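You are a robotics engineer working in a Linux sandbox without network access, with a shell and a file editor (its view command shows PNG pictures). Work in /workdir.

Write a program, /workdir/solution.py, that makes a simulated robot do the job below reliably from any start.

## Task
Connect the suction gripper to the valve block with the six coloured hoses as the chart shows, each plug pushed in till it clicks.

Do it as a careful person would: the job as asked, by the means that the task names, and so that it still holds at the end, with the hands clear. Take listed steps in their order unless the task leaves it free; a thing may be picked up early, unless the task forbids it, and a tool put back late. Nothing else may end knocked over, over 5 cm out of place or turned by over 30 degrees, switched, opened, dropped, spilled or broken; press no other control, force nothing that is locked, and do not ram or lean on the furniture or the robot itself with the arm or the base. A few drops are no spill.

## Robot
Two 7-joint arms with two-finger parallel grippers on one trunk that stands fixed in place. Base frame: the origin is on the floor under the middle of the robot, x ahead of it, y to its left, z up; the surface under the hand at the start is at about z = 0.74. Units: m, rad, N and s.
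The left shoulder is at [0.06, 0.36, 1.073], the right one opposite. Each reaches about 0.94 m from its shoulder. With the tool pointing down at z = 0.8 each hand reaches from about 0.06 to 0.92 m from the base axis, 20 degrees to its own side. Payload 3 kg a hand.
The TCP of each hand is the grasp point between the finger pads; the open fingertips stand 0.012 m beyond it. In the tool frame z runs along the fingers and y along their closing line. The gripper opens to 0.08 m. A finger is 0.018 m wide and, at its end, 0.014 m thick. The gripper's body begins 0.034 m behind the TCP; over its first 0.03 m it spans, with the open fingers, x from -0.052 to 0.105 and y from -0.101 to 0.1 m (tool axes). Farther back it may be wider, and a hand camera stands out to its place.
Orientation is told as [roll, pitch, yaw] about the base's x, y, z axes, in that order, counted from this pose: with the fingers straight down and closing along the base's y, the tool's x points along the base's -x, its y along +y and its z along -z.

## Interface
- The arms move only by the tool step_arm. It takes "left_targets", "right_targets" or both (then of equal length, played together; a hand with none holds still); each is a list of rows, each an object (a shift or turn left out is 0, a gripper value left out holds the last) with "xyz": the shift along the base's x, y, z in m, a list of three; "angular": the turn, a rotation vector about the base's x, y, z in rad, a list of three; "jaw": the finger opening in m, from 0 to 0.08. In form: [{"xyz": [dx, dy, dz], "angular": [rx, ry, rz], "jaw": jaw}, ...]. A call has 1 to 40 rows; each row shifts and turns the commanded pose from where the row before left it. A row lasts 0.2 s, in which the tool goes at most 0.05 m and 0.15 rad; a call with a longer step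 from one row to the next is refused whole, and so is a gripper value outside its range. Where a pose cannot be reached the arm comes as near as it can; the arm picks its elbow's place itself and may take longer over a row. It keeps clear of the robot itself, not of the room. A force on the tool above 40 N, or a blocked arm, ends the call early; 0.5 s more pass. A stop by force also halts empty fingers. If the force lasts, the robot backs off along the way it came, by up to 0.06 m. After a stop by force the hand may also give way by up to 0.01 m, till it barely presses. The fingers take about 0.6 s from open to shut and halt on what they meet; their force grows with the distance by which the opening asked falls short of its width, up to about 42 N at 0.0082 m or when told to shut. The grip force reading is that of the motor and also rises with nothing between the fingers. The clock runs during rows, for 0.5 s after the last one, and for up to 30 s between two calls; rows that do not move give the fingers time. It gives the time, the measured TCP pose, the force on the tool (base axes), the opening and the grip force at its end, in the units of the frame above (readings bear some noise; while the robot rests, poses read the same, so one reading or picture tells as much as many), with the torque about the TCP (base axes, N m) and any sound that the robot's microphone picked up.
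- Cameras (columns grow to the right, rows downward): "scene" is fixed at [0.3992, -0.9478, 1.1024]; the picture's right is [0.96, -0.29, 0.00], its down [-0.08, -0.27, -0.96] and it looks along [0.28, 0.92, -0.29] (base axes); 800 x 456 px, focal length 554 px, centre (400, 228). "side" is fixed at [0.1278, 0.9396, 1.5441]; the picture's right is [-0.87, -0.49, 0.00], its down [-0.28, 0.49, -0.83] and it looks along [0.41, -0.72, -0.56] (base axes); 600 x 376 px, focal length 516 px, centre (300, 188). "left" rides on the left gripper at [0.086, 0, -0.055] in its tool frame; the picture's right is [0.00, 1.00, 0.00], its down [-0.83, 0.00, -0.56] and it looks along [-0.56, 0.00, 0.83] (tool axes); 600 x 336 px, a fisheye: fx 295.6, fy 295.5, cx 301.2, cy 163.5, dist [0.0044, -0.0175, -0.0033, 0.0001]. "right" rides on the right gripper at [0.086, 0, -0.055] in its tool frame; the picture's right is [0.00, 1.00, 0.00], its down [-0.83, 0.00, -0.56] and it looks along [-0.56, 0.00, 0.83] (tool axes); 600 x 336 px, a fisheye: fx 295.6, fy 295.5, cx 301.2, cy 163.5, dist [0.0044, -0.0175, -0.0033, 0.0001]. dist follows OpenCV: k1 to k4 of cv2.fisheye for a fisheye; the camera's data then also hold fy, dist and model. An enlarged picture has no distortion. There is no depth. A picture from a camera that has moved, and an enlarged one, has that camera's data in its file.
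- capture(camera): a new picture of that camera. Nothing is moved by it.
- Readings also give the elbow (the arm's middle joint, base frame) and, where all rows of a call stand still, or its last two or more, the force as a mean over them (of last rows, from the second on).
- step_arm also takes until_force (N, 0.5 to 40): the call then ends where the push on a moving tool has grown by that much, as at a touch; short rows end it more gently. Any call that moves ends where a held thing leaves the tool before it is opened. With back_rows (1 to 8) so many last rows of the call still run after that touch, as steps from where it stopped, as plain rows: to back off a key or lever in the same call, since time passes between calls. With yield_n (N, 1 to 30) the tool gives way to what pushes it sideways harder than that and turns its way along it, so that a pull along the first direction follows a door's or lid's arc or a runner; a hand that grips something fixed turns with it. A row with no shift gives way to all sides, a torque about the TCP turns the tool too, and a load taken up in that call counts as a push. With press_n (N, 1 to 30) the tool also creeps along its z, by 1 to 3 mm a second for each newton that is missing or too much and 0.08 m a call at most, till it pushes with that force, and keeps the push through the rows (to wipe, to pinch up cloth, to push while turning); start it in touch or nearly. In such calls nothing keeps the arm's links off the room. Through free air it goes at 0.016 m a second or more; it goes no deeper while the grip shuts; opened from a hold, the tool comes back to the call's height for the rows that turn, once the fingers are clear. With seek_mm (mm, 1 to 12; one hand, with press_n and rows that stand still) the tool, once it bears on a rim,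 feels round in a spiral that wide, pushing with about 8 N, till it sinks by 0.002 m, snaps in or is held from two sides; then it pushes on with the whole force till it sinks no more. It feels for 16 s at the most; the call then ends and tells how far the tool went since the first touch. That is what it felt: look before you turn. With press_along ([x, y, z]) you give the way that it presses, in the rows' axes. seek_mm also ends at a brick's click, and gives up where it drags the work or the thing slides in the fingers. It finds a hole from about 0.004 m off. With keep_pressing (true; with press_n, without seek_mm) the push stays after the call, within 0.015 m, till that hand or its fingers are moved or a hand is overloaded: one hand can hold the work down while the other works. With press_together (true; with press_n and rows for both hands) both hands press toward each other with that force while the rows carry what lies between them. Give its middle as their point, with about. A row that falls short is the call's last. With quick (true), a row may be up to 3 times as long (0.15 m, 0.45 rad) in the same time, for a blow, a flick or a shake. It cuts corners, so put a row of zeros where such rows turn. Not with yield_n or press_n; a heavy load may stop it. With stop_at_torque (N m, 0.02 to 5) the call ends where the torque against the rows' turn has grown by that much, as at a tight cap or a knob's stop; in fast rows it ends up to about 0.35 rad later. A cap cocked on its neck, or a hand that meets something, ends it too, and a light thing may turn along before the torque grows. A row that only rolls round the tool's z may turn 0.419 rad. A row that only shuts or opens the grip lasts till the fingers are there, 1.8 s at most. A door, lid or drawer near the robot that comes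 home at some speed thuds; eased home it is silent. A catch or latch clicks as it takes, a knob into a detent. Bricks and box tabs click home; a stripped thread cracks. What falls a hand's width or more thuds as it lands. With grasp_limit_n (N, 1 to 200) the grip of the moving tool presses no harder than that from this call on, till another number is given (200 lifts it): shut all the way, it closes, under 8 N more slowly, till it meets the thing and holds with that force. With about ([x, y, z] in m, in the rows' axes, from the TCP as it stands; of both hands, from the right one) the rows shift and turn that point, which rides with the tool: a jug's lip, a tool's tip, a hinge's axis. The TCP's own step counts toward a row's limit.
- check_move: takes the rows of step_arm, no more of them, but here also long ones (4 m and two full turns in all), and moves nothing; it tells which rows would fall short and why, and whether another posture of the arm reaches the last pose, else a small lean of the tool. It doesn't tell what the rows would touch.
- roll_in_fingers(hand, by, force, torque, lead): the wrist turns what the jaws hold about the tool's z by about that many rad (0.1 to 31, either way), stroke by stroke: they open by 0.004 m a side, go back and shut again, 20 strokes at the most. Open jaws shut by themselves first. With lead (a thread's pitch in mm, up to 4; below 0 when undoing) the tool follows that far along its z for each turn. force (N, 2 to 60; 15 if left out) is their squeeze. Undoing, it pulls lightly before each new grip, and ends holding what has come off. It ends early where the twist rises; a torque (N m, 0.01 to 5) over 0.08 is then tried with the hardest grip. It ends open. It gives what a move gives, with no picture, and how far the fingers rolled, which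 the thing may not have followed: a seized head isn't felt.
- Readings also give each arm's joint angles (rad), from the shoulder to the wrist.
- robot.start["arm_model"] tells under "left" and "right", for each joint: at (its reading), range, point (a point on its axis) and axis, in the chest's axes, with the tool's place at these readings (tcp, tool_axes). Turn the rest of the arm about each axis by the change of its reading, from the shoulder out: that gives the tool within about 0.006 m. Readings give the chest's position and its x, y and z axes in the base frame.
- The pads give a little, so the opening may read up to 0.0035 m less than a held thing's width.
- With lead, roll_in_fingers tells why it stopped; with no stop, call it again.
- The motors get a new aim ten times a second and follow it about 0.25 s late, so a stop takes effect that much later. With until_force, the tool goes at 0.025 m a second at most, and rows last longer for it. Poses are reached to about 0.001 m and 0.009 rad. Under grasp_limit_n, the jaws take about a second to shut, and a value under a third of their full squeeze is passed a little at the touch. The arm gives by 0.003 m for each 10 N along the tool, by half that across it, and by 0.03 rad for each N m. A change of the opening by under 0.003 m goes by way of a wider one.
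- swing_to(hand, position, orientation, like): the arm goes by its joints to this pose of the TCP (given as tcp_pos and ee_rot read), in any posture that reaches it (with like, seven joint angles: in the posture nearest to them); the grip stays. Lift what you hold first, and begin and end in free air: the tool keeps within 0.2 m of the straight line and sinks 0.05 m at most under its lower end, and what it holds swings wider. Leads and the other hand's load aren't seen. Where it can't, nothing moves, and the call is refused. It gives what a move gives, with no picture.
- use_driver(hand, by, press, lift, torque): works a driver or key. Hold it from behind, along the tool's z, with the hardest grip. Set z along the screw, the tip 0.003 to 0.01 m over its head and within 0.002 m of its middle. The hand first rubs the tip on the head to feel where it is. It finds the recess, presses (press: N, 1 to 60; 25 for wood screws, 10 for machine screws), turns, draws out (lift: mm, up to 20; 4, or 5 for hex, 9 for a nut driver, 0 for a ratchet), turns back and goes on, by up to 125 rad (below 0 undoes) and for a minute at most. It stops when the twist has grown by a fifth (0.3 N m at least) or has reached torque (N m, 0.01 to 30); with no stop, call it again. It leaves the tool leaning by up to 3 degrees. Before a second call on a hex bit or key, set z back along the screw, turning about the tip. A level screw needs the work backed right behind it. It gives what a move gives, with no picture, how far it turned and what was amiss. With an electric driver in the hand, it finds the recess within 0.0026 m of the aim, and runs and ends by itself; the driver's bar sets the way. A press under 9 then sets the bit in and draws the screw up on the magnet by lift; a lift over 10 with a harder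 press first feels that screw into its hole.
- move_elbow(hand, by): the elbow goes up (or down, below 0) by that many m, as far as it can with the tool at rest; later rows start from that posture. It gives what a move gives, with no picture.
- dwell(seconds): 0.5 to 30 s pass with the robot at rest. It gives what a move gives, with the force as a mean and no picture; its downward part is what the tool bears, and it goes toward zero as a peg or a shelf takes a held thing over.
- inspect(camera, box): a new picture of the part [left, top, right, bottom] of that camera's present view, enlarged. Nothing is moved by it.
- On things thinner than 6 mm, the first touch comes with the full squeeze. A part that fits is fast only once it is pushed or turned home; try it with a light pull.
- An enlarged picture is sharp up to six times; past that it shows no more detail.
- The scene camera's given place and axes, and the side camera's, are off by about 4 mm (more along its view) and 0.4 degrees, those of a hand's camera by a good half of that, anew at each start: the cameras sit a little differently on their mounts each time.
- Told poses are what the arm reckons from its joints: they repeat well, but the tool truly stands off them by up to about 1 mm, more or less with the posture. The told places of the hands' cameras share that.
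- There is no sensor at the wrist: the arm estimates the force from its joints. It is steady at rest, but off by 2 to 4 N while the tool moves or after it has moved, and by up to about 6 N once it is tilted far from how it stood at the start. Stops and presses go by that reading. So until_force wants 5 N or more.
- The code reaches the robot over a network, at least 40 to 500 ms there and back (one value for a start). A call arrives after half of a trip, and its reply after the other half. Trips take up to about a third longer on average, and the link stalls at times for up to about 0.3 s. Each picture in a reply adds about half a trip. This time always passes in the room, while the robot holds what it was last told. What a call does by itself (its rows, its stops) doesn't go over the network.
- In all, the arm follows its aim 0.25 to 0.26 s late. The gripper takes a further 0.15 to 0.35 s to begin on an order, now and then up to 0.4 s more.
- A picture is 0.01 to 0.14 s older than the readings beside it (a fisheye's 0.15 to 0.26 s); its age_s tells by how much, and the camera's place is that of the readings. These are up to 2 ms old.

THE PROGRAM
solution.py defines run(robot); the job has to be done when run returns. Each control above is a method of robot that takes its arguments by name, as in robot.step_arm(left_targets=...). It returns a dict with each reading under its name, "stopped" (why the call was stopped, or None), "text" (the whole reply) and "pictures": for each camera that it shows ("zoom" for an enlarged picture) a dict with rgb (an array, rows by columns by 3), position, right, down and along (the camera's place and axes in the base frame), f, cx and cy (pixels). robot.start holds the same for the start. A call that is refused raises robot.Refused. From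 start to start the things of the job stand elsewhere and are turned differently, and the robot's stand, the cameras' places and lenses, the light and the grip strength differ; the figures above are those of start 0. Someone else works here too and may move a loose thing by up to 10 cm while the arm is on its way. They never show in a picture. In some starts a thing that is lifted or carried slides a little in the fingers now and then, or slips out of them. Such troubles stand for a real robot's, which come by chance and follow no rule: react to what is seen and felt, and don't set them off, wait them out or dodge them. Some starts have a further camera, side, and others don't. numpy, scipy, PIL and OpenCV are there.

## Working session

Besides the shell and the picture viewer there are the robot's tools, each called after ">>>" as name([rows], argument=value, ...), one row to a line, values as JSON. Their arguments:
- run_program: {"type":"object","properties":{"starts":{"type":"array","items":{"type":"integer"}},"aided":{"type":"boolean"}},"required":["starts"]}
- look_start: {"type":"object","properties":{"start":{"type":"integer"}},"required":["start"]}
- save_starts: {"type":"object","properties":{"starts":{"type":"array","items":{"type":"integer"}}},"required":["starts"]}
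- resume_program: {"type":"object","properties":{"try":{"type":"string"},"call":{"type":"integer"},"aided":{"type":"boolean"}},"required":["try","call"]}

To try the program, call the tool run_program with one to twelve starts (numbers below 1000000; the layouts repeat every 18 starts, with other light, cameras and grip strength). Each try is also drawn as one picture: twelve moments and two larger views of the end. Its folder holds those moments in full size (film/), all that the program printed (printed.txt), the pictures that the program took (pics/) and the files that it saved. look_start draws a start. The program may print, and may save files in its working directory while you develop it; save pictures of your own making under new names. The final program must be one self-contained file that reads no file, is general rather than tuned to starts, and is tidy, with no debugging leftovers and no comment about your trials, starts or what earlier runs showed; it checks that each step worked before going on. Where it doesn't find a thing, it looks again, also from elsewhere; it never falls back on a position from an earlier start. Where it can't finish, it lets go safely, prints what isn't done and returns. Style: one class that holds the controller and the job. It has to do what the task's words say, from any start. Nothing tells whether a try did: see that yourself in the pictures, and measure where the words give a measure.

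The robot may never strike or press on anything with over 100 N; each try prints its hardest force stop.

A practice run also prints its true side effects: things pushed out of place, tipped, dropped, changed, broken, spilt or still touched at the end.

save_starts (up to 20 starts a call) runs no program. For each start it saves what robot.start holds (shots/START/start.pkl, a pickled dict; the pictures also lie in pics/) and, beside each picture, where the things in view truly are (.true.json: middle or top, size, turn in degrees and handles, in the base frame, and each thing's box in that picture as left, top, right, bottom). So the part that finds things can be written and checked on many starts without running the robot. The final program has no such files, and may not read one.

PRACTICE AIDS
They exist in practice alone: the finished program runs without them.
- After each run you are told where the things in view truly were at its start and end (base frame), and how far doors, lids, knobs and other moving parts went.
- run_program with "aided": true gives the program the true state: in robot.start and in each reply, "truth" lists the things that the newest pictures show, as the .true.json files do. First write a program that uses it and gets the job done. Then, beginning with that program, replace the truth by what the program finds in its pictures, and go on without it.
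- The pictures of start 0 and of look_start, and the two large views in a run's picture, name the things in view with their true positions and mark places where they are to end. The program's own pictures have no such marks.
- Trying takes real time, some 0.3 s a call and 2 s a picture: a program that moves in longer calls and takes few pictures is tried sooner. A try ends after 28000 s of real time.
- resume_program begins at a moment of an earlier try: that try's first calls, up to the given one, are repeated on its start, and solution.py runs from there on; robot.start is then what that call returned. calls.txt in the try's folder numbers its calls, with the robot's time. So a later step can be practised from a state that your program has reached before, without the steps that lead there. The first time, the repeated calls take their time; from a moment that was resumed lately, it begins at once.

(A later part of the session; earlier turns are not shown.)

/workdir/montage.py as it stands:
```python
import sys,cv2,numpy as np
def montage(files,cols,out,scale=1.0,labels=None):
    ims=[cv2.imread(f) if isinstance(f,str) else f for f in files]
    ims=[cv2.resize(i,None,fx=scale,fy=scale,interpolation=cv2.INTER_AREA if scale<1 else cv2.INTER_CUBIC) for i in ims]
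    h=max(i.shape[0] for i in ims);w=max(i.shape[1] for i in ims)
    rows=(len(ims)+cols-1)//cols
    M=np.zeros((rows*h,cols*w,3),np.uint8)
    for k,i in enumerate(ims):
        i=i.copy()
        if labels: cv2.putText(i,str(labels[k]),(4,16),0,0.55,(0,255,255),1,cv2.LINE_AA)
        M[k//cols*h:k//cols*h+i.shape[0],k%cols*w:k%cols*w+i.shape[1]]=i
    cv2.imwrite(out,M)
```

>>> run_program(starts=[0,5,9,2])

```text
start 0: the program ran to its end; ended at 2777 s after 1079 calls; force stops 3, the hardest at 40 N; side effects: none; picture: runs/009_start0/film.png
truly, at the start (base frame, m): blue hose middle [0.671, -0.115, 0.743]; blue hose plug middle [0.652, 0.196, 0.747], turned -176.0 degrees; blue hose plug middle [0.692, -0.426, 0.747], turned -170.0 degrees; red hose middle [0.569, 0.025, 0.743]; red hose plug middle [0.572, 0.337, 0.747], turned 179.0 degrees; red hose plug middle [0.566, -0.286, 0.747], turned 179.0 degrees; yellow hose middle [0.693, -0.051, 0.743]; yellow hose plug middle [0.685, 0.261, 0.747], turned -179.0 degrees; yellow hose plug middle [0.72, -0.361, 0.747], turned -170.0 degrees; green hose middle [0.615, -0.155, 0.744]; green hose plug middle [0.602, 0.156, 0.747], turned -177.0 degrees; green hose plug middle [0.623, -0.466, 0.747], turned -178.0 degrees; black hose middle [0.735, -0.095, 0.743]; black hose plug middle [0.74, 0.217, 0.747], turned 179.0 degrees; black hose plug middle [0.73, -0.406, 0.747], turned 179.0 degrees; orange hose middle [0.631, 0.024, 0.743]
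truly, at the end (base frame, m): blue hose middle [0.669, 0.009, 0.754]; blue hose plug middle [0.764, 0.25, 0.776], turned 90.0 degrees; blue hose plug middle [0.764, -0.236, 0.775], turned -90.0 degrees; red hose middle [0.629, 0.025, 0.756]; red hose plug middle [0.764, 0.212, 0.776], turned 90.0 degrees; red hose plug middle [0.764, -0.16, 0.776], turned -90.0 degrees; yellow hose middle [0.666, -0.069, 0.76]; yellow hose plug middle [0.764, 0.174, 0.776], turned -89.0 degrees; yellow hose plug middle [0.764, -0.312, 0.776], turned 89.0 degrees; green hose middle [0.623, -0.028, 0.755]; green hose plug middle [0.764, 0.136, 0.776], turned 90.0 degrees; green hose plug middle [0.764, -0.198, 0.776], turned -90.0 degrees; black hose middle [0.654, -0.126, 0.756]; black hose plug middle [0.763, 0.098, 0.776], turned 96.0 degrees; black hose plug middle [0.764, -0.35, 0.776], turned -93.0 degrees; orange hose middle [0.632, 0.099, 0.743]
one).
Trying again: the plugs of the orange hose could not be got at.
Trying again: a move ended early (it fell short).
Trying again: a move ended early (it fell short).
Trying again: the plugs of the orange hose could not be got at.
Trying again: a move ended early (it fell short).
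Trying again: a move ended early (it fell short).
Trying again: a move ended early (it fell short).
Trying again: a move ended early (it fell short).
Trying again: a move ended early (it fell short).
Trying again: a move ended early (it fell short).
Trying again: a move ended early (it fell short).
Trying again: a move ended early (it fell short).
Trying again: a move ended early (it fell short).
Trying again: a move ended early (it fell short).
Trying again: the plugs of the orange hose could not be got at.
Trying again: a move ended early (it fell short).
Trying again: a move ended early (it fell short).
Trying again: a move ended early (it fell short).
Trying again: a move ended early (it fell short).
Trying again: a move ended early (it fell short).
Trying again: a move ended early (it fell short).
Trying again: a move ended early (it fell short).
Trying again: a move ended early (it fell short).
Trying again: a move ended early (it fell short).
Trying again: the plugs of the orange hose could not be got at.
Trying again: the plugs of the orange hose could not be got at.
Trying again: a move ended early (it fell short).
Trying again: a move ended early (it fell short).
Trying again: a move ended early (it fell short).
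Trying again: a move ended early (it fell short).
Trying again: a move ended early (it fell short).
Trying again: a move ended early (it fell short).
Trying again: a move ended early (it fell short).
Trying again: a move ended early (it fell short).
Trying again: a move ended early (it fell short).
Trying again: a move ended early (it fell short).
Trying again: a move ended early (it fell short).
Trying again: a move ended early (it fell short).
Trying again: the plugs of the orange hose could not be got at.
Trying again: a move ended early (it fell short).
Trying again: a move ended early (it fell short).
Trying again: a move ended early (it fell short).
Trying again: a move ended early (it fell short).
Trying again: a move ended early (it fell short).
Trying again: a move ended early (it fell short).
Trying again: a move ended early (it fell short).
Trying again: the plugs of the orange hose could not be got at.
Not connected: orange.
clock 2776.7 wall 6490

start 5: the program ran to its end; ended at 630 s after 287 calls; force stops 0; side effects: none; picture: runs/009_start5/film.png
truly, at the start (base frame, m): blue hose middle [0.657, -0.072, 0.744]; blue hose plug middle [0.594, 0.229, 0.747], turned -160.0 degrees; blue hose plug middle [0.658, -0.381, 0.747], turned 179.0 degrees; red hose middle [0.556, -0.057, 0.743]; red hose plug middle [0.557, 0.255, 0.747], turned 180.0 degrees; red hose plug middle [0.555, -0.368, 0.747], turned 180.0 degrees; yellow hose middle [0.69, 0.098, 0.743]; yellow hose plug middle [0.655, 0.406, 0.747], turned -176.0 degrees; yellow hose plug middle [0.701, -0.212, 0.747], turned -177.0 degrees; green hose middle [0.603, -0.12, 0.743]; green hose plug middle [0.591, 0.192, 0.747], turned -175.0 degrees; green hose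 plug middle [0.614, -0.431, 0.747], turned -178.0 degrees; black hose middle [0.719, -0.052, 0.743]; black hose plug middle [0.729, 0.26, 0.747], turned 178.0 degrees; black hose plug middle [0.709, -0.363, 0.747], turned 178.0 degrees; orange hose middle [0.664, 0.061, 0.744]
truly, at the end (base frame, m): blue hose middle [0.662, 0.007, 0.758]; blue hose plug middle [0.764, 0.249, 0.776], turned 92.0 degrees; blue hose plug middle [0.763, -0.236, 0.776], turned -92.0 degrees; red hose middle [0.648, 0.031, 0.762]; red hose plug middle [0.764, 0.212, 0.776], turned 90.0 degrees; red hose plug middle [0.764, -0.16, 0.776], turned -91.0 degrees; yellow hose middle [0.67, -0.065, 0.757]; yellow hose plug middle [0.764, 0.174, 0.776], turned 90.0 degrees; yellow hose plug middle [0.764, -0.312, 0.776], turned -92.0 degrees; green hose middle [0.621, -0.035, 0.757]; green hose plug middle [0.764, 0.136, 0.776], turned 90.0 degrees; green hose plug middle [0.764, -0.198, 0.776], turned -90.0 degrees; black hose middle [0.661, -0.12, 0.756]; black hose plug middle [0.764, 0.098, 0.776], turned 89.0 degrees; black hose plug middle [0.764, -0.35, 0.776], turned -90.0 degrees; orange hose middle [0.645, -0.074, 0.755]
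Trying again: the plugs of the black hose could not be got at.
Trying again: the plugs of the black hose could not be got at.
All six hoses are connected.
clock 629.8 wall 1327

start 9: the program ran to its end; ended at 480 s after 232 calls; force stops 0; side effects: none; picture: runs/009_start9/film.png
truly, at the start (base frame, m): blue hose middle [0.646, -0.125, 0.743]; blue hose plug middle [0.646, 0.187, 0.747], turned -180.0 degrees; blue hose plug middle [0.646, -0.436, 0.747], turned -180.0 degrees; red hose middle [0.544, -0.065, 0.743]; red hose plug middle [0.547, 0.246, 0.747], turned 179.0 degrees; red hose plug middle [0.54, -0.377, 0.747], turned 179.0 degrees; yellow hose middle [0.683, 0.095, 0.743]; yellow hose plug middle [0.673, 0.407, 0.747], turned -178.0 degrees; yellow hose plug middle [0.692, -0.216, 0.747], turned -178.0 degrees; green hose middle [0.586, -0.122, 0.743]; green hose plug middle [0.585, 0.189, 0.747], turned -180.0 degrees; green hose plug middle [0.587, -0.434, 0.747], turned -180.0 degrees; black hose middle [0.865, -0.112, 0.743]; black hose plug middle [0.881, 0.199, 0.747], turned 177.0 degrees; black hose plug middle [0.848, -0.423, 0.747], turned 177.0 degrees; orange hose middle [0.632, -0.03, 0.743]
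truly, at the end (base frame, m): blue hose middle [0.664, 0.004, 0.755]; blue hose plug middle [0.764, 0.25, 0.776], turned 91.0 degrees; blue hose plug middle [0.764, -0.236, 0.776], turned -90.0 degrees; red hose middle [0.628, 0.026, 0.756]; red hose plug middle [0.764, 0.212, 0.776], turned 91.0 degrees; red hose plug middle [0.764, -0.16, 0.775], turned -90.0 degrees; yellow hose middle [0.669, -0.068, 0.754]; yellow hose plug middle [0.764, 0.174, 0.776], turned 91.0 degrees; yellow hose plug middle [0.764, -0.312, 0.776], turned -91.0 degrees; green hose middle [0.622, -0.033, 0.755]; green hose plug middle [0.764, 0.136, 0.776], turned 90.0 degrees; green hose plug middle [0.764, -0.198, 0.775], turned -90.0 degrees; black hose middle [0.865, -0.112, 0.743]; black hose plug middle [0.881, 0.199, 0.747], turned 177.0 degrees; black hose plug middle [0.848, -0.423, 0.747], turned 177.0 degrees; orange hose middle [0.647, -0.085, 0.755]
Trying again: no loose hose was found that can be taken.
Trying again: no loose hose was found that can be taken.
Trying again: no loose hose was found that can be taken.
Not connected: black.
clock 479.7 wall 734

start 2: the program ran to its end; ended at 1369 s after 559 calls; force stops 3, the hardest at 44 N; side effects: orange hose a on the floor; orange hose b on the floor; picture: runs/009_start2/film.png
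truly, at the start (base frame, m): blue hose middle [0.667, -0.11, 0.745]; blue hose plug middle [0.657, 0.202, 0.747], turned -176.0 degrees; blue hose plug middle [0.669, -0.421, 0.747], turned 180.0 degrees; red hose middle [0.567, 0.019, 0.743]; red hose plug middle [0.574, 0.331, 0.747], turned 175.0 degrees; red hose plug middle [0.563, -0.293, 0.747], turned 179.0 degrees; yellow hose middle [0.723, 0.08, 0.743]; yellow hose plug middle [0.741, 0.39, 0.747], turned 176.0 degrees; yellow hose plug middle [0.69, -0.23, 0.747], turned 176.0 degrees; green hose middle [0.601, -0.056, 0.746]; green hose plug middle [0.675, 0.243, 0.749], turned 158.0 degrees; green hose plug middle [0.582, -0.365, 0.747], turned -180.0 degrees; black hose middle [0.752, -0.117, 0.744]; black hose plug middle [0.682, 0.182, 0.747], turned -156.0 degrees; black hose plug middle [0.763, -0.426, 0.747], turned -177.0 degrees; orange hose middle [0.702, 0.081, 0.746]
truly, at the end (base frame, m): blue hose middle [0.668, 0.015, 0.757]; blue hose plug middle [0.764, 0.249, 0.776], turned 91.0 degrees; blue hose plug middle [0.764, -0.236, 0.776], turned -90.0 degrees; red hose middle [0.628, 0.021, 0.756]; red hose plug middle [0.764, 0.212, 0.776], turned 90.0 degrees; red hose plug middle [0.764, -0.16, 0.776], turned -90.0 degrees; yellow hose middle [0.668, -0.068, 0.754]; yellow hose plug middle [0.764, 0.173, 0.776], turned 91.0 degrees; yellow hose plug middle [0.764, -0.312, 0.776], turned -91.0 degrees; green hose middle [0.625, -0.024, 0.756]; green hose plug middle [0.764, 0.136, 0.776], turned 90.0 degrees; green hose plug middle [0.764, -0.198, 0.776], turned -90.0 degrees; black hose middle [0.651, -0.123, 0.754]; black hose plug middle [0.764, 0.098, 0.776], turned 90.0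 degrees; black hose plug middle [0.764, -0.35, 0.776], turned -91.0 degrees; orange hose middle [0.514, -0.012, 0.005]
Trying again: the plugs of the green hose could not be got at.
Trying again: the plugs of the orange hose could not be got at.
Trying again: the plugs of the orange hose could not be got at.
Trying again: a move ended early (it fell short).
Trying again: a move ended early (it fell short).
Trying again: a move ended early (it fell short).
Trying again: a move ended early (it fell short).
Trying again: a move ended early (it fell short).
Trying again: a move ended early (it fell short).
Trying again: a move ended early (it fell short).
Trying again: a move ended early (it fell short).
Trying again: a move ended early (it fell short).
Trying again: the orange hose slipped from the left hand.
Trying again: the plugs of the orange hose could not be got at.
Trying again: a move ended early (it fell short).
Trying again: no loose hose was found that can be taken.
Trying again: no loose hose was found that can be taken.
Not connected: orange.
clock 1368.7 wall 2826
```

```bash
cd /workdir
grep -h "^            \[" runs/009_start*/log.txt | grep -v "as much as" | sed 's/[0-9.-]\+/N/g' | sort | uniq -c | sort -rn | cut -c1-520 | head -12; W=150 ./hl 009 0 0 900 | grep -v "gripped\|push_in\|carry_to" | head -90
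```

```text
    676             ["right joints allow a turn about the tool's z of: [N, N]"]
    518             ["left joints allow a turn about the tool's z of: [N, N]"]
    164             ["left joints allow a turn about the tool's z of: [N, N]", "right joints allow a turn about the tool's z of: [N, N]"]
     44             ['right hand out of reach, approached as far as the arm can: row N (row N: joint N, N at its end (N is at the shoulder); short by N m and N rad)', "right joints allow a turn about the tool's z of: [N, N]"]
      9             ['left hand out of reach, approached as far as the arm can: row N (row N: joint N, N at its end (N is at the shoulder); short by N m and N rad)', "left joints allow a turn about the tool's z of: [N, N]", "right joints allow a turn about the tool's z of: [N, N]"]
      7             ["left joints allow a turn about the tool's z of: [N, N]", 'heard: snap']
      3             ["right joints allow a turn about the tool's z of: [N, N]", 'stopped in row N (left hand): the force on the tool passed its limit at N N (the readings are from after the stop); the commanded pose is now the measured one']
      2             ["left joints allow a turn about the tool's z of: [N, N]", 'stopped in row N (left hand): the force on the tool passed its limit at N N (the readings are from after the stop); the commanded pose is now the measured one']
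      1             ['left hand out of reach, approached as far as the arm can: row N (row N: joint N, N at its end (N is at the shoulder); short by N m and N rad)', "left joints allow a turn about the tool's z of: [N, N]", "right joints allow a turn about the tool's z of: [N, N]", 'heard: thud', 'stopped in row N (left hand): the force on the tool passed its limit at N N (the readings are from after the stop); the commanded pose is now the measured one']
      1             ['left hand out of reach, approached as far as the arm can: row N (row N: joint N at its end (N is at the shoulder); short by N m and N rad)', "left joints allow a turn about the tool's z of: [N, N]"]
      1             ["right joints allow a turn about the tool's z of: [N, N]", 'heard: snap']
      1             ["left joints allow a turn about the tool's z of: [N, N]", "right joints allow a turn about the tool's z of: [N, N]", 'heard: thud, thud, thud']
 ["left joints allow a turn about the tool's z of: [4.014, -1.92]", "right joints allow a turn about the tool's z of: [1.92, -4.014]"]
 ["left joints allow a turn about the tool's z of: [4.538, -2.269]", "right joints allow a turn about the tool's z of: [2.443, -4.363]"]
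 ["left joints allow a turn about the tool's z of: [4.363, -1.396]", "right joints allow a turn about the tool's z of: [1.571, -4.014]"]
 ["right joints allow a turn about the tool's z of: [1.571, -4.014]"]
 ["left joints allow a turn about the tool's z of: [4.014, -1.745]", "right joints allow a turn about the tool's z of: [1.92, -4.538]"]
 16.1 NEXT black call 15 m001_next.jpg
 16.1 take {'l': 'black hose [0.729 -0.022 0.752 1.654 0. 0. ] d=0.239 jaw=0.017 c=2.56'}
 ["left joints allow a turn about the tool's z of: [6.109, 0.0]"]
 25.9 close l black hose [0.735 -0.016 0.752 1.654 0. 0. ] d=0.233 jaw=0.017 c=2.53 None m002_close.jpg
 ["left joints allow a turn about the tool's z of: [6.109, 0.0]"]
 ["left joints allow a turn about the tool's z of: [6.109, 0.0]"]
 ["left joints allow a turn about the tool's z of: [6.109, 0.0]"]
 ["left joints allow a turn about the tool's z of: [6.109, 0.0]"]
 32.5 lay_out left 
 32.5 laying {'l': ([0.655, 0.217, 0.773, 1.571, 0. , 0. ])}
 ["right joints allow a turn about the tool's z of: [2.269, -4.014]"]
 ["left joints allow a turn about the tool's z of: [5.934, -0.873]"]
 ["left joints allow a turn about the tool's z of: [6.109, -0.873]"]
 ["left joints allow a turn about the tool's z of: [6.109, -0.873]"]
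 ["left joints allow a turn about the tool's z of: [6.109, -0.873]"]
 ["left joints allow a turn about the tool's z of: [4.712, -1.745]", "right joints allow a turn about the tool's z of: [1.92, -4.538]"]
 55.0 take {'l': 'black READY [0.665 0.437 0.755 1.491 0.26 0. ] d=0.009 jaw=0.026 c=0.00'}
 ["left joints allow a turn about the tool's z of: [5.76, -1.222]"]
 61.5 close l black READY [0.667 0.44 0.755 1.527 0.26 0. ] d=0.009 jaw=0.026 c=0.00 1.45 m004_close.jpg
 ["left joints allow a turn about the tool's z of: [5.76, -1.222]"]
 ["left joints allow a turn about the tool's z of: [5.76, -1.222]"]
 ["left joints allow a turn about the tool's z of: [5.76, -1.222]"]
 ["left joints allow a turn about the tool's z of: [5.76, -1.047]"]
 ["left joints allow a turn about the tool's z of: [5.76, -1.047]"]
 69.1 drawing [0.675 0.477 0.835 1.689 0.26 0. ] 0.92
 69.1 draw left [0.6754 0.4772 0.835 1.6888 0.26 0. ] 
 ["left joints allow a turn about the tool's z of: [5.76, -1.047]"]
 ["right joints allow a turn about the tool's z of: [1.92, -4.538]"]
 72.8 drawing [0.678 0.519 0.835 1.643 0.26 0. ] 1.02
 72.8 take {'r': 'black READY [0.729 -0.103 0.755 -1.309 0.26 0. ] d=0.009 jaw=0.026 c=0.00'}
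 ["right joints allow a turn about the tool's z of: [0.524, -5.934]"]
 79.1 close r black READY [0.731 -0.108 0.755 -1.341 0.26 0. ] d=0.009 jaw=0.026 c=0.00 1.5 m006_close.jpg
 ["right joints allow a turn about the tool's z of: [0.524, -5.934]"]
 ["right joints allow a turn about the tool's z of: [0.524, -5.934]"]
 ["right joints allow a turn about the tool's z of: [0.524, -5.934]"]
 ["right joints allow a turn about the tool's z of: [0.524, -5.934]"]
 ["left joints allow a turn about the tool's z of: [4.712, -2.094]", "right joints allow a turn about the tool's z of: [2.618, -4.363]"]
 ["left joints allow a turn about the tool's z of: [4.712, -2.094]"]
 ["left joints allow a turn about the tool's z of: [4.712, -2.094]"]
 ["left joints allow a turn about the tool's z of: [4.538, -2.094]"]
 ["left joints allow a turn about the tool's z of: [4.538, -2.094]"]
 ["left joints allow a turn about the tool's z of: [4.363, -2.269]"]
 ["right joints allow a turn about the tool's z of: [2.618, -4.363]"]
 ["right joints allow a turn about the tool's z of: [2.618, -4.363]"]
 ["right joints allow a turn about the tool's z of: [2.793, -4.363]"]
 ["right joints allow a turn about the tool's z of: [2.618, -4.363]"]
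 ["right joints allow a turn about the tool's z of: [2.618, -4.189]"]
 ["left joints allow a turn about the tool's z of: [4.014, -1.745]", "right joints allow a turn about the tool's z of: [2.094, -3.84]"]
 119.7 NEXT yellow call 62 m007_next.jpg
 119.7 take {'l': 'yellow hose [0.688 -0.008 0.752 1.574 0. 0. ] d=0.270 jaw=0.015 c=2.68'}
 ["left joints allow a turn about the tool's z of: [6.109, -0.175]"]
 129.0 close l yellow hose [0.693 -0.014 0.752 1.619 0. 0. ] d=0.276 jaw=0.015 c=2.70 None m008_close.jpg
 ["left joints allow a turn about the tool's z of: [6.109, -0.175]"]
 ["left joints allow a turn about the tool's z of: [6.109, -0.175]"]
 ["left joints allow a turn about the tool's z of: [6.109, -0.175]"]
 ["left joints allow a turn about the tool's z of: [6.109, -0.175]"]
 135.6 lay_out left 
 135.6 laying {'l': ([0.655, 0.175, 0.773, 1.571, 0. , 0. ])}
 ["right joints allow a turn about the tool's z of: [2.443, -3.316]"]
 ["left joints allow a turn about the tool's z of: [6.109, -0.698]"]
 ["left joints allow a turn about the tool's z of: [6.109, -0.698]"]
 ["left joints allow a turn about the tool's z of: [6.109, -0.698]"]
 ["left joints allow a turn about the tool's z of: [6.109, -0.698]"]
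 ["left joints allow a turn about the tool's z of: [4.712, -1.745]", "right joints allow a turn about the tool's z of: [2.094, -3.84]"]
 157.6 take {'r': 'yellow hose [0.699 -0.091 0.752 -0.882 0. 0. ] d=0.042 jaw=0.015 c=1.77'}
 ["right joints allow a turn about the tool's z of: [1.222, -5.411]"]
 164.5 close r yellow hose [0.698 -0.091 0.752 -0.823 0. 0. ] d=0.042 jaw=0.013 c=2.57 None m010_close.jpg
 ["right joints allow a turn about the tool's z of: [1.222, -5.411]"]
 ["right joints allow a turn about the tool's z of: [1.222, -5.411]"]
 ["right joints allow a turn about the tool's z of: [1.222, -5.411]"]
 ["right joints allow a turn about the tool's z of: [1.222, -5.411]"]
 171.6 lay_out right 
 171.6 laying {'r': ([0.655, -0.508, 0.772, -1.571, 0. , 0. ])}
 ["left joints allow a turn about the tool's z of: [4.363, -2.094]"]
 ["right joints allow a turn about the tool's z of: [1.396, -5.585]"]
 ["right joints allow a turn about the tool's z of: [1.396, -5.585]"]
 ["right joints allow a turn about the tool's z of: [1.396, -5.585]"]
 ["right joints allow a turn about the tool's z of: [1.396, -5.585]"]
 ["left joints allow a turn about the tool's z of: [4.712, -1.745]", "right joints allow a turn about the tool's z of: [2.094, -3.84]"]
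 192.9 take {'r': 'yellow READY [0.65 -0.553 0.755 -1.85 0.26 0. ] d=0.009 jaw=0.026 c=0.00'}
 ["right joints allow a turn about the tool's z of: [1.047, -5.934]"]
 200.4 close r yellow READY [0.65 -0.554 0.755 -1.836 0.26 0. ] d=0.009 jaw=0.026 c=0.00 1.33 m012_close.jpg
 ["right joints allow a turn about the tool's z of: [1.047, -5.934]"]
 ["right joints allow a turn about the tool's z of: [1.047, -5.934]"]
 ["right joints allow a turn about the tool's z of: [1.047, -5.934]"]
```

```bash
cd /workdir && cat > hl <<'E'
#!/usr/bin/env python3
"""compact log: hl run start [t0 t1] [-a]  (-a: also the single calls)"""
import sys,re,os
a=[x for x in sys.argv[1:] if x!='-a']; full='-a' in sys.argv
t0=float(a[2]) if len(a)>2 else 0; t1=float(a[3]) if len(a)>3 else 1e9; t=0; W=int(os.environ.get('W',130)); out=[]
for l in open(f'/workdir/runs/{a[0]}_start{a[1]}/log.txt'):
    m=re.match(r'\s*(\d+\.\d) ',l)
    if m: t=float(m[1])
    if not t0<=t<=t1: continue
    l=re.sub(r'"(left|right) joints allow[^"]*",? ?','',l)
    l=re.sub(r"'stopped in row[^']*as much as[^']*'",'touch' if full else '',l)
    if not full: l=re.sub(r"'heard: snap',? ?",'',l)
    l=re.sub(r'np.float\d*|array|\.jpg| 0\. *(?=\])','',l); l=re.sub(r'\s+',' ',l).replace('[ ','[').replace(' ]',']').replace('0.','.').strip() if not m else ('%d '%t+re.sub(r'(?<!\d)0\.(?=\d)','.',re.sub(r'\s+',' ',l[m.end():])).replace('[ ','[').replace(' ]',']').strip())
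    if l in('[]','[,]'): continue
    if not full and re.search(r'^\d+ (#|ends|m\d+_map|fit_ports|letters|chart|blocks|gripped|carry_to|draw |lay_out|port_col)',l): continue
    if not full:
        l=re.sub(r' (jaw|d)=\.(009|026)|[{}\']|_close|_next| seat.*','',l)
        m2=re.match(r'\d+ close (\w) \w+ (\w+) \[.*\](.*)',l)
        if m2 and out: out[-1]+=' > '+m2[1]+m2[2][0]+re.sub(r' jaw=\S+| None','',m2[3]); continue
        if ' push_in' in l and out: out[-1]+=' | IN '+l.split()[2]; continue
    out.append(l[:W if m else 330])
print('\n'.join(out))
E
./hl 009 0 150 760
```

```text
157 take r: yellow hose [.699 -.091 .752 -.882 0.] d=.042 jaw=.015 c=1.77 > rh d=.042 c=2.57 m010
171 laying r: ([.655, -.508, .772, -1.571, 0. ,])
192 take r: yellow READY [.65 -.553 .755 -1.85 .26] c=.00 > rR c=.00 1.33 m012
207 drawing None inf
207 take l: yellow hose [.648 -.167 .754 1.279 -.2] d=.203 jaw=.012 c=2.71 > lh d=.203 c=2.77 m013
220 laying l: ([.655, .247, .774, 1.571, -.2 ,]), r: ([.655, -.134, .82 , -1.571, .26 ,])
241 drawing [.661 -.179 .835 -1.583 .26] .92
241 take l: yellow READY [.662 .446 .755 1.787 .26] c=.00 > lR c=.00 1.25 m015 | IN l | IN r
290 NEXT blue call 134 m016
290 take l: blue READY [.661 .181 .755 1.57 .26] jaw=.022 c=.50 > lS c=.40 1.48 m017
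307 drawing [.66 .555 .835 1.572 .1] 1.15
315 drawing None inf
315 take r: blue READY [.669 -.03 .755 -1.495 .26] c=.00 > rR c=.00 1.5 m019 | IN l | IN r
363 NEXT green call 167 m020
363 take r: green READY [.623 -.456 .755 -1.558 .26] c=.00 > rR c=.00 1.48 m021
378 drawing [.622 -.531 .835 -1.555 .26] 1.63
383 drawing None inf
383 take l: green SHALLOW [.614 .058 .757 1.553 .1] jaw=.022 c=.70 > lS c=.86 1.53 m023 | IN l | IN r
430 NEXT orange call 199 m024
430 take l: orange READY [.643 .32 .755 1.55 .26] c=.00, r: orange READY [.597 -.272 .755 -1.759 .26] jaw=.022 c=1.00 > lR c=.00 1.51 m025
447 close r None 1.5 m026
453 drawing [.634 .352 .835 1.516 .26] 1.02
458 drawing None inf
458 take r: orange READY [.604 -.234 .755 -1.741 .26] jaw=.022 c=.50
465 close r None 1.51 m029
471 drawing None inf
471 take r: orange READY [.604 -.234 .755 -1.748 .26] jaw=.022 c=2.00
478 close r None 1.52 m031
484 drawing None inf
484 take r: orange READY [.604 -.234 .755 -1.75 .26] jaw=.022 c=3.50
492 close r None 1.52 m033
497 drawing None inf
497 take r: orange hose [.621 -.11 .752 -1.721 0.] d=.138 jaw=.014 c=2.25
505 close r None None m035
510 drawing None inf
510 take r: orange hose [.621 -.11 .752 -1.723 0.] d=.138 jaw=.014 c=3.75
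517 close r None None m037
522 drawing None inf
522 take r: orange hose [.621 -.11 .752 -1.722 0.] d=.138 jaw=.014 c=5.25
529 close r None None m039
535 drawing None inf
535 take r: orange READY [.604 -.234 .755 -1.762 .26] jaw=.022 c=5.50
542 close r None 1.51 m041
548 drawing None inf
548 take r: orange hose [.621 -.109 .752 -1.703 0.] d=.138 jaw=.014 c=6.75
555 close r None None m043
560 drawing None inf
560 take r: orange READY [.604 -.234 .755 -1.747 .26] jaw=.022 c=7.00
567 close r None 1.51 m045
573 drawing None inf
573 take r: orange hose [.621 -.11 .752 -1.739 0.] d=.138 jaw=.014 c=8.15
580 close r None None m047
586 drawing None inf
586 take r: orange READY [.604 -.233 .755 -1.754 .26] jaw=.022 c=8.00
593 close r None 1.51 m049
599 drawing None inf
599 take r: orange hose [.621 -.109 .752 -1.709 0.] d=.138 jaw=.014 c=9.75
605 close r None None m051
611 drawing None inf
611 take r: orange READY [.604 -.234 .755 -1.751 .26] jaw=.022 c=10.00
618 close r None 1.52 m053
624 drawing None inf
624 take r: orange hose [.621 -.109 .752 -1.736 0.] d=.138 jaw=.014 c=11.25
631 close r None None m055
631 put_down
631 laying l: ([.655, .402, .775, 1.571, .26 ,])
652 NEXT orange call 274 m056
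652 take l: orange READY [.656 .399 .755 1.489 .26] c=.00 > lR c=.00 1.5 m057
667 drawing None inf
672 drawing None inf
672 put_down
672 laying l: ([.655, .402, .775, 1.571, .26 ,])
690 NEXT red call 293 m059
690 take l: red READY [.571 .325 .755 1.554 .26] c=.00, r: red READY [.566 -.272 .755 -1.581 .26] c=.00 > lR c=.00 1.5 m060 > rR c=.00 1.51 m061 | IN l | IN r
749 NEXT orange call 322 m062
749 take l: orange READY [.655 .398 .755 1.556 .26] c=.00 > lR c=.00 1.5 m063
```

```bash
cd /workdir && python -c "
from montage import montage
import cv2,numpy as np
r='runs/009_start0/'
a=cv2.imread(r+'m024_next.jpg'); b=cv2.imread(r+'m062_next.jpg')
montage([r+x+'_close.jpg' for x in ('m026','m029','m035','m023')],4,'v/b.png',1.0)
c=cv2.imread('v/b.png'); 
montage([a,b,c],1,'v/a.png',1.0)
"; ./hl 009 0 755 900 | cut -c1-330; ./hl 009 0 755 900 -a | grep -B3 -A1 -m2 "out of reach\|passed its"
```

```text
757 close l orange READY [.656 .402 .755 1.559 .26] c=.00 1.5 m063
764 drawing None inf
769 drawing None inf
769 put_down
769 laying l: ([.655, .402, .775, 1.571, .26 ,])
788 NEXT orange call 341 m065
788 take l: orange READY [.655 .397 .755 1.54 .26] c=.00 > lR c=.00 1.5 m066
803 drawing None inf
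803 take r: orange hose [.622 .035 .752 -1.536 0.] d=.245 jaw=.013 c=4.58
808 close r None None m067
813 drawing None inf
813 take r: orange hose [.623 .035 .752 -1.546 0.] d=.245 jaw=.013 c=6.08
820 close r None None m069
826 drawing None inf
826 take r: orange hose [.623 .036 .752 -1.558 0.] d=.245 jaw=.013 c=7.58
833 close r None None m071
838 drawing None inf
838 take r: orange hose [.623 .035 .752 -1.561 0.] d=.245 jaw=.013 c=8.58
846 close r None None m073
851 drawing None inf
851 take r: orange hose [.623 .035 .752 -1.561 0.] d=.245 jaw=.013 c=10.58
858 close r None None m075
864 drawing None inf
864 take r: orange hose [.623 .035 .752 -1.552 0.] d=.245 jaw=.013 c=12.08
871 close r None None m077
876 drawing None inf
876 take r: orange hose [.623 .035 .752 -1.541 0.] d=.245 jaw=.013 c=13.08
883 close r None None m079
889 drawing None inf
889 take r: orange hose [.623 .035 .752 -1.535 0.] d=.245 jaw=.013 c=15.08
896 close r None None m081
```

View /workdir/v/a.png

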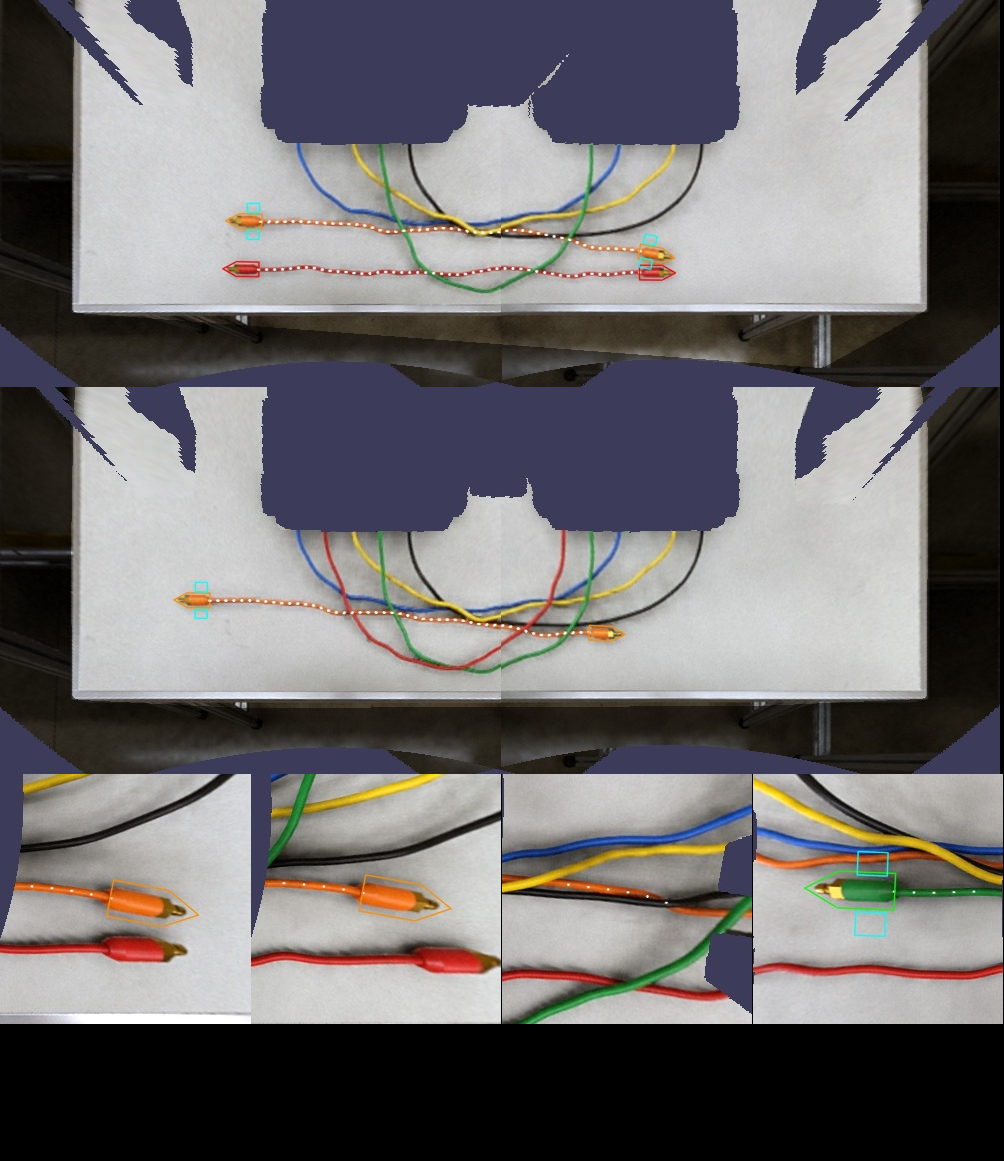

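```bash
cd /workdir && for s in 0 2; do T=$(W=200 ./hl 009 $s 0 9999 -a | grep -B1 -m1 "out of reach\|passed its" | head -1 | cut -d' ' -f1); echo "== $s first at $T"; W=170 ./hl 009 $s $((T-22)) $((T+22)) -a | grep -v "ends\|_map" | cut -c1-260 | tail -22; done
```

```text
== 0 first at 1362
1347 #533 r n=23 [.6237, .0378, .8103] [.002, -.005, 1.562] err [.8 1.5 -1.7] F [-.4, -1.1, -.1] w .0134
1347 close r None None m148_close
1352 #535 r n=23 [.5026, -.2985, 1.0344] [.002, -.004, .004] err [1.5 .8 -.6] F [.4, -1.3, -.8] w .0801
1355 #537 r n=12 [.6267, -.4685, 1.0342] [.0, .192, .002] err [1.6 .8 -.8] F [.4, -2.2, -1.2] w .0801
1355 drawing None inf
1355 take {'r': 'orange hose [.625 .037 .752 -1.525 0.] d=.245 jaw=.013 c=64.58'}
1362 #539 r n=23 [.6258, -.0562, .9172] [.001, .033, -1.232] err [1.3 -93.3 105.2] F [.6, -1.2, .2] w .0129
['right hand out of reach, approached as far as the arm can: row 16 (row 16: joint 1, 7 at its end (1 is at the shoulder); short by .034 m and .105 rad)',]
1362 !! take a move ended early (it fell short)
1367 #540 r n=16 [.5024, -.3002, 1.0334] [.003, .0, .0] err [1.3 -.9 -1.6] F [-.3, -.7, -.9] w .0801
1371 #542 r n=12 [.6257, -.4708, 1.0344] [.002, .206, .004] err [.6 -1.5 -.6] F [-.1, -3.0, -.7] w .0801
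1371 drawing None inf
1371 take {'r': 'orange hose [.624 .037 .752 -1.535 0.] d=.245 jaw=.013 c=64.58'}
1377 #544 r n=23 [.6242, -.0595, .9155] [.0, .046, -1.246] err [0. -96.3 103.5] F [.2, -1.7, -.6] w .0129
['right hand out of reach, approached as far as the arm can: row 16 (row 16: joint 1, 7 at its end (1 is at the shoulder); short by .033 m and .105 rad)',]
1377 !! take a move ended early (it fell short)
1381 #545 r n=16 [.5007, -.3002, 1.0363] [.005, -.005, .0] err [-.4 -.9 1.3] F [.5, -.5, .3] w .0797
== 2 first at 925
903 close l None 1.55 m072_close
911 #359 l n=29 [.5015, .1992, 1.0345] [-.004, .004, -.002] err [.5 -.4 -.5] F [.1, 1.8, -1.7] w .0795
911 #359 r n=29 [.5011, -.3005, 1.0339] [-.001, -.005, -.002] err [.1 -.1 -1.1] F [1.4, -.8, 1.3] w .0795
911 take {'l': 'orange hose [.677 .382 .752 -.884 0.] d=.042 jaw=.017 c=1.77'}
918 #362 l n=17 [.6775, .3812, .8115] [.002, .003, -.885] err [.6 -.9 -.5] F [1.1, .5, -1.9] w .0173
918 close l orange hose [.679 .384 .752 -.832 0.] d=.042 jaw=.017 c=1.77 None m074_close
919 #364 l n=2 [.6792, .3836, .7918] [.002, .001, -.836] err [.2 -.5 -.2] F [.7, 2.2, -2.4] w .0173
921 #365 l n=3 [.6793, .3835, .772] [.002, .001, -.836] err [.3 -.6] F [1.8, 2.8, -2.1] w .0173
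924 #366 l n=12 {'until_force': 8} [.6797, .3835, .7526] [.002, .001, -.836] err [.7 -.6 .6] F [1.6, 2.8, .2] w .0173
925 #367 l n=1 [.6792, .3829, .7525] [-.002, .0, -.831] err [.2 -1.2 .5] F [2.0, 2.7, -1.5] w .007
['stopped in row 1 (left hand): the force on the tool passed its limit at 40 N (the readings are from after the stop); the commanded pose is now the measured one']
926 #368 l n=1 [.6792, .3829, .7527] [-.002, .0, -.831] err [0. 0. .2] F [1.8, 2.4, -1.8] w .017
928 #369 l n=3 [.6794, .3829, .8121] [-.002, .0, -.831] err [.2 0. -.4] F [.7, 1.6, -1.6] w .017
928 MISSED l .007
932 #370 l n=17 [.5013, .2005, 1.035] [.003, .002, .002] err [.3 .9] F [-.1, 1.5, -.5] w .0797
932 #370 r n=17 [.501, -.3003, 1.0339] [-.001, -.005, -.002] err [0. .1 -1.1] F [.0, -.4, 1.4] w .0795
932 take {'l': 'orange READY [.728 .459 .755 1.507 .26] d=.009 jaw=.026 c=.00'}
940 #373 l n=21 [.7284, .4596, .8144] [.005, -.26, 1.51] err [.6 .7 -.3] F [.7, 2.6, -1.2] w .0258
940 close l None None m076_close
945 #375 l n=21 [.5015, .1999, 1.0345] [.003, .0, .002] err [.5 .3 -.5] F [1.3, .9, -1.0] w .0798
945 #375 r n=21 [.5011, -.3006, 1.0338] [-.001, -.005, -.002] err [.1 -.2 -1.2] F [.8, -.5, .6] w .0795
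945 take {'l': 'orange hose [.798 .4 .752 1.067 0.] d=.042 jaw=.017 c=1.77'}
```

```bash
cd /workdir && W=150 ./hl 009 2 0 1000 | grep -v "drawing None" | cut -c1-170| head -70
```

```text
20 NEXT black call 15 m001
20 take r: black plug [.762 -.417 .754 -1.509 -.2] c=1.84
31 close r None 1.57 m002
37 take r: black hose [.763 -.098 .754 -1.669 .2] d=.324 jaw=.014 c=3.19 > rh d=.318 c=3.07 m004
53 MISSED r None
59 take r: black plug [.762 -.416 .754 -1.525 -.2] c=3.34
66 close r None 1.57 m006
72 take r: black hose [.763 -.1 .754 -1.665 .2] d=.324 jaw=.014 c=4.59 > rh d=.318 c=4.57 m008
89 MISSED r None
95 take r: black plug [.762 -.416 .754 -1.513 -.2] c=4.84
103 close r None 1.56 m010
108 take r: black hose [.762 -.098 .754 -1.639 .2] d=.324 jaw=.014 c=6.29 > rh d=.318 c=6.07 m012
124 MISSED r None
130 take r: black plug [.762 -.415 .754 -1.523 -.2] c=6.34
138 close r None 1.56 m014
143 take r: black hose [.762 -.097 .754 -1.665 .2] d=.324 jaw=.014 c=7.69 > rh d=.324 c=7.95 m016
160 MISSED r None
165 take r: black plug [.762 -.416 .754 -1.533 -.2] c=7.84 > rp c=7.84 1.57 m018
181 laying r: ([.655, -.501, .774, -1.571, -.2 ,])
201 take r: black READY [.65 -.519 .755 -1.621 .26] c=.00 > rR c=.00 1.49 m020
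218 take l: black hose [.727 -.079 .754 1.524 -.2] d=.162 jaw=.013 c=2.95 > lh d=.162 c=2.91 m021
233 laying l: ([.723, .283, .774, 2.007, -.2 ,]), r: ([.655, -.137, .82 , -1.571, .26 ,])
254 drawing [.664 -.202 .835 -1.592 .26] .92
254 take l: black READY [.663 .42 .755 2.041 .26] c=.00 > lR c=.00 1.46 m023 | IN l | IN r
310 NEXT yellow call 129 m024
310 take l: yellow READY [.741 .366 .755 1.571 .26] c=.00 > lR c=.00 1.21 m025
327 drawing [.715 .535 .835 1.561 .26] 1.0
333 drawing [.715 .573 .835 1.557 .26] 2.18
333 take r: yellow READY [.707 -.052 .755 -1.593 .26] c=.00 > rR c=.00 1.45 m027 | IN l | IN r
386 NEXT green call 160 m028
386 take r: green READY [.582 -.352 .755 -1.571 .26] c=.00 > rR c=.00 1.47 m029
406 drawing [.596 -.552 .835 -1.578 .26] 1.01
412 take l: green hose [.612 -.142 .752 1.374 0.] d=.192 jaw=.013 c=2.87
419 close l None None m031
424 take l: green hose [.612 -.143 .752 1.362 0.] d=.192 jaw=.013 c=4.87
432 close l None None m033
437 take l: green hose [.613 -.142 .752 1.355 0.] d=.192 jaw=.013 c=6.37
445 close l None None m035
450 take l: green hose [.613 -.142 .752 1.364 0.] d=.192 jaw=.013 c=7.87
457 close l None None m037
463 take l: green hose [.614 -.136 .752 1.271 0.] d=.185 jaw=.013 c=10.34
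469 close l None None m039
481 take l: green hose [.612 -.142 .752 1.389 0.] d=.192 jaw=.013 c=10.37
489 close l None None m042
499 put_down
499 laying r: ([.655, -.501, .775, -1.571, .26 ,])
519 NEXT blue call 208 m044
519 take l: blue hose [.636 .122 .752 1.332 0.] d=.072 jaw=.017 c=1.89
530 close l None None m045
535 take r: blue hose [.666 -.138 .752 -1.542 0.] d=.288 jaw=.015 c=2.75 > rh d=.311 c=3.05 m047
554 laying r: ([.595, -.159, .774, -1.571, .2 ,])
576 take r: blue SHALLOW [.668 -.437 .757 -1.02 .1] c=.40 > rS c=.40 1.54 m049
592 take l: blue hose [.544 -.05 .752 .52 0.] d=.185 jaw=.017 c=2.34 > lh d=.192 c=2.37 m050
607 laying l: ([.614, .256, .773, 1.134, 0. ,]), r: ([.614, -.136, .82 , -1.571, .1 ,])
626 drawing [.641 -.206 .835 -1.631 .1] .92
626 take l: blue READY [.697 .411 .755 .87 .26] c=.00 > lR c=.00 1.51 m052 | IN r | IN l
676 NEXT orange call 270 m053
676 take l: orange READY [.619 .275 .755 1.571 .26] c=.00 > lR c=.00 1.43 m054
695 take r: orange hose [.742 -.191 .754 -.072 .2] d=.083 jaw=.016 c=2.13 > rh d=.107 c=2.23 m055
710 laying r: ([.735, -.423, .774, -1.571, .2 ,]), l: ([.655, .047, .82 , 1.571, .26 ,])
728 drawing [.701 .099 .835 1.673 .26] .92
728 take r: orange READY [.773 -.521 .755 -1.19 .26] c=.00
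735 close r None 1.44 m057
740 drawing [.701 .1 .835 1.673 .26] .92
746 drawing [.701 .507 .835 1.562 .26] 2.1
746 take r: orange READY [.77 -.475 .755 -1.185 .26] c=.00
753 close r None 1.38 m060
758 drawing [.701 .509 .835 1.561 .26] 2.75
758 take r: orange READY [.77 -.474 .755 -1.192 .26] c=1.50
765 close r None 1.38 m062
```

```bash
cd /workdir && python -c "
from montage import montage
import cv2,numpy as np
r='runs/009_start2/'
import glob
g=lambda n:glob.glob(r+n+'*')[0]
montage([g(x) for x in ('m002','m004','m031','m057','m072','m074','m076','m060')],4,'v/b.png',1.0)
montage([g(x) for x in ('m001','m030','m053','m056','m059','m073')],2,'v/c.png',0.8)
a=cv2.imread('v/c.png');b=cv2.imread('v/b.png');b=cv2.copyMakeBorder(b,0,0,0,a.shape[1]-b.shape[1],0)
cv2.imwrite('v/a.png',np.vstack([a,b]))
"; ./hl 009 2 43 53 -a | cut -c1-200;  ./hl 009 2 765 1130 | cut -c1-210 | grep -v "drawing None" | head -50
```

```text
45 #21 l n=23 [.501, .2207, 1.0351] [.002, -.002, -.002] err [0. 1.1 .1] F [1.2, .8, -1.3] w .08
45 #21 r n=23 [.7624, -.0981, .8127] [-.005, -.201, -1.67] err [-.1 .4 -.8] F [1.0, .1, .8] w .0141
45 close r black hose [.768 -.105 .754 -1.607 .2] d=.318 jaw=.016 c=3.07 None m004_close
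47 #23 r n=2 [.767, -.1054, .7934] [.003, -.197, -1.609] err [-.8 -.1 -.1] F [-.2, .6, .7] w .016
49 #24 r n=3 [.767, -.1051, .7733] [.003, -.197, -1.609] err [-.8 .2 -.2] F [-.1, -.8, 1.3] w .016
52 #25 r n=12 {'until_force': 8} [.768, -.1044, .7592] [.003, -.199, -1.609] err [.2 .9 5.7] F [.6, .0, 1.8] w .016
[touch]
765 close r None 1.38 m062
777 take r: orange hose [.756 -.443 .754 -1.138 -.2] d=.042 jaw=.017 c=1.97
785 close r None None m065
794 drawing [.7 .502 .835 1.558 .26] 2.39
808 put_down
808 laying l: ([.655, .401, .776, 1.571, .26 ,])
829 NEXT red call 328 m068
829 take l: red READY [.571 .312 .755 1.527 .26] c=.00, r: red SHALLOW [.604 -.282 .757 -1.308 .1] c=.40 > lR c=.00 1.41 m069 > rS c=.40 1.57 m070 | IN r | IN l
892 NEXT orange call 356 m071
892 take l: orange SHALLOW [.656 .407 .757 2.23 .1] c=.40
903 close l None 1.55 m072
911 take l: orange hose [.677 .382 .752 -.884 0.] d=.042 jaw=.017 c=1.77 > lh d=.042 c=1.77 m074
[stopped in row 1 (left hand): the force on the tool passed its limit at 40 N (the readings are from after the stop); the commanded pose is now the measured one]
928 MISSED l .007
932 take l: orange READY [.728 .459 .755 1.507 .26] c=.00
940 close l None None m076
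945 take l: orange hose [.798 .4 .752 1.067 0.] d=.042 jaw=.017 c=1.77 > lh d=.042 c=1.77 m078
[stopped in row 1 (left hand): the force on the tool passed its limit at 40 N (the readings are from after the stop); the commanded pose is now the measured one]
964 MISSED l .0107
976 take l: orange READY [.816 .423 .755 .903 .26] c=.00 > lR c=.00 1.54 m081
992 take r: orange hose [.61 .034 .752 1.398 0.] d=.162 jaw=.013 c=2.75 > rh d=.198 c=2.85 m082
1008 MISSED r None
1017 put_down
1017 laying l: ([.655, .401, .775, 1.571, .26 ,])
1039 NEXT orange call 421 m084
1039 take l: orange hose [.783 .385 .752 -1.651 0.] d=.072 jaw=.017 c=1.89
1048 close l None None m085
1054 take l: orange hose [.844 .35 .752 -2.463 0.] d=.077 jaw=.017 c=1.91 > lh d=.077 c=1.91 m087
1073 laying l: ([.655, .332, .772, -1.571, 0. ,])
[left hand out of reach, approached as far as the arm can: row 22 (row 22: joint 1 at its end (1 is at the shoulder); short by .011 m and .0 rad),]
1088 !! lay_out a move ended early (it fell short)
1088 laying l: ([.655, .332, .772, -1.571, 0. ,])
1109 take l: orange READY [.682 .394 .755 .452 .26] c=1.50 > lR c=1.50 1.55 m089
1125 take r: orange hose [.534 .016 .752 -.449 0.] d=.119 jaw=.014 c=2.08
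```

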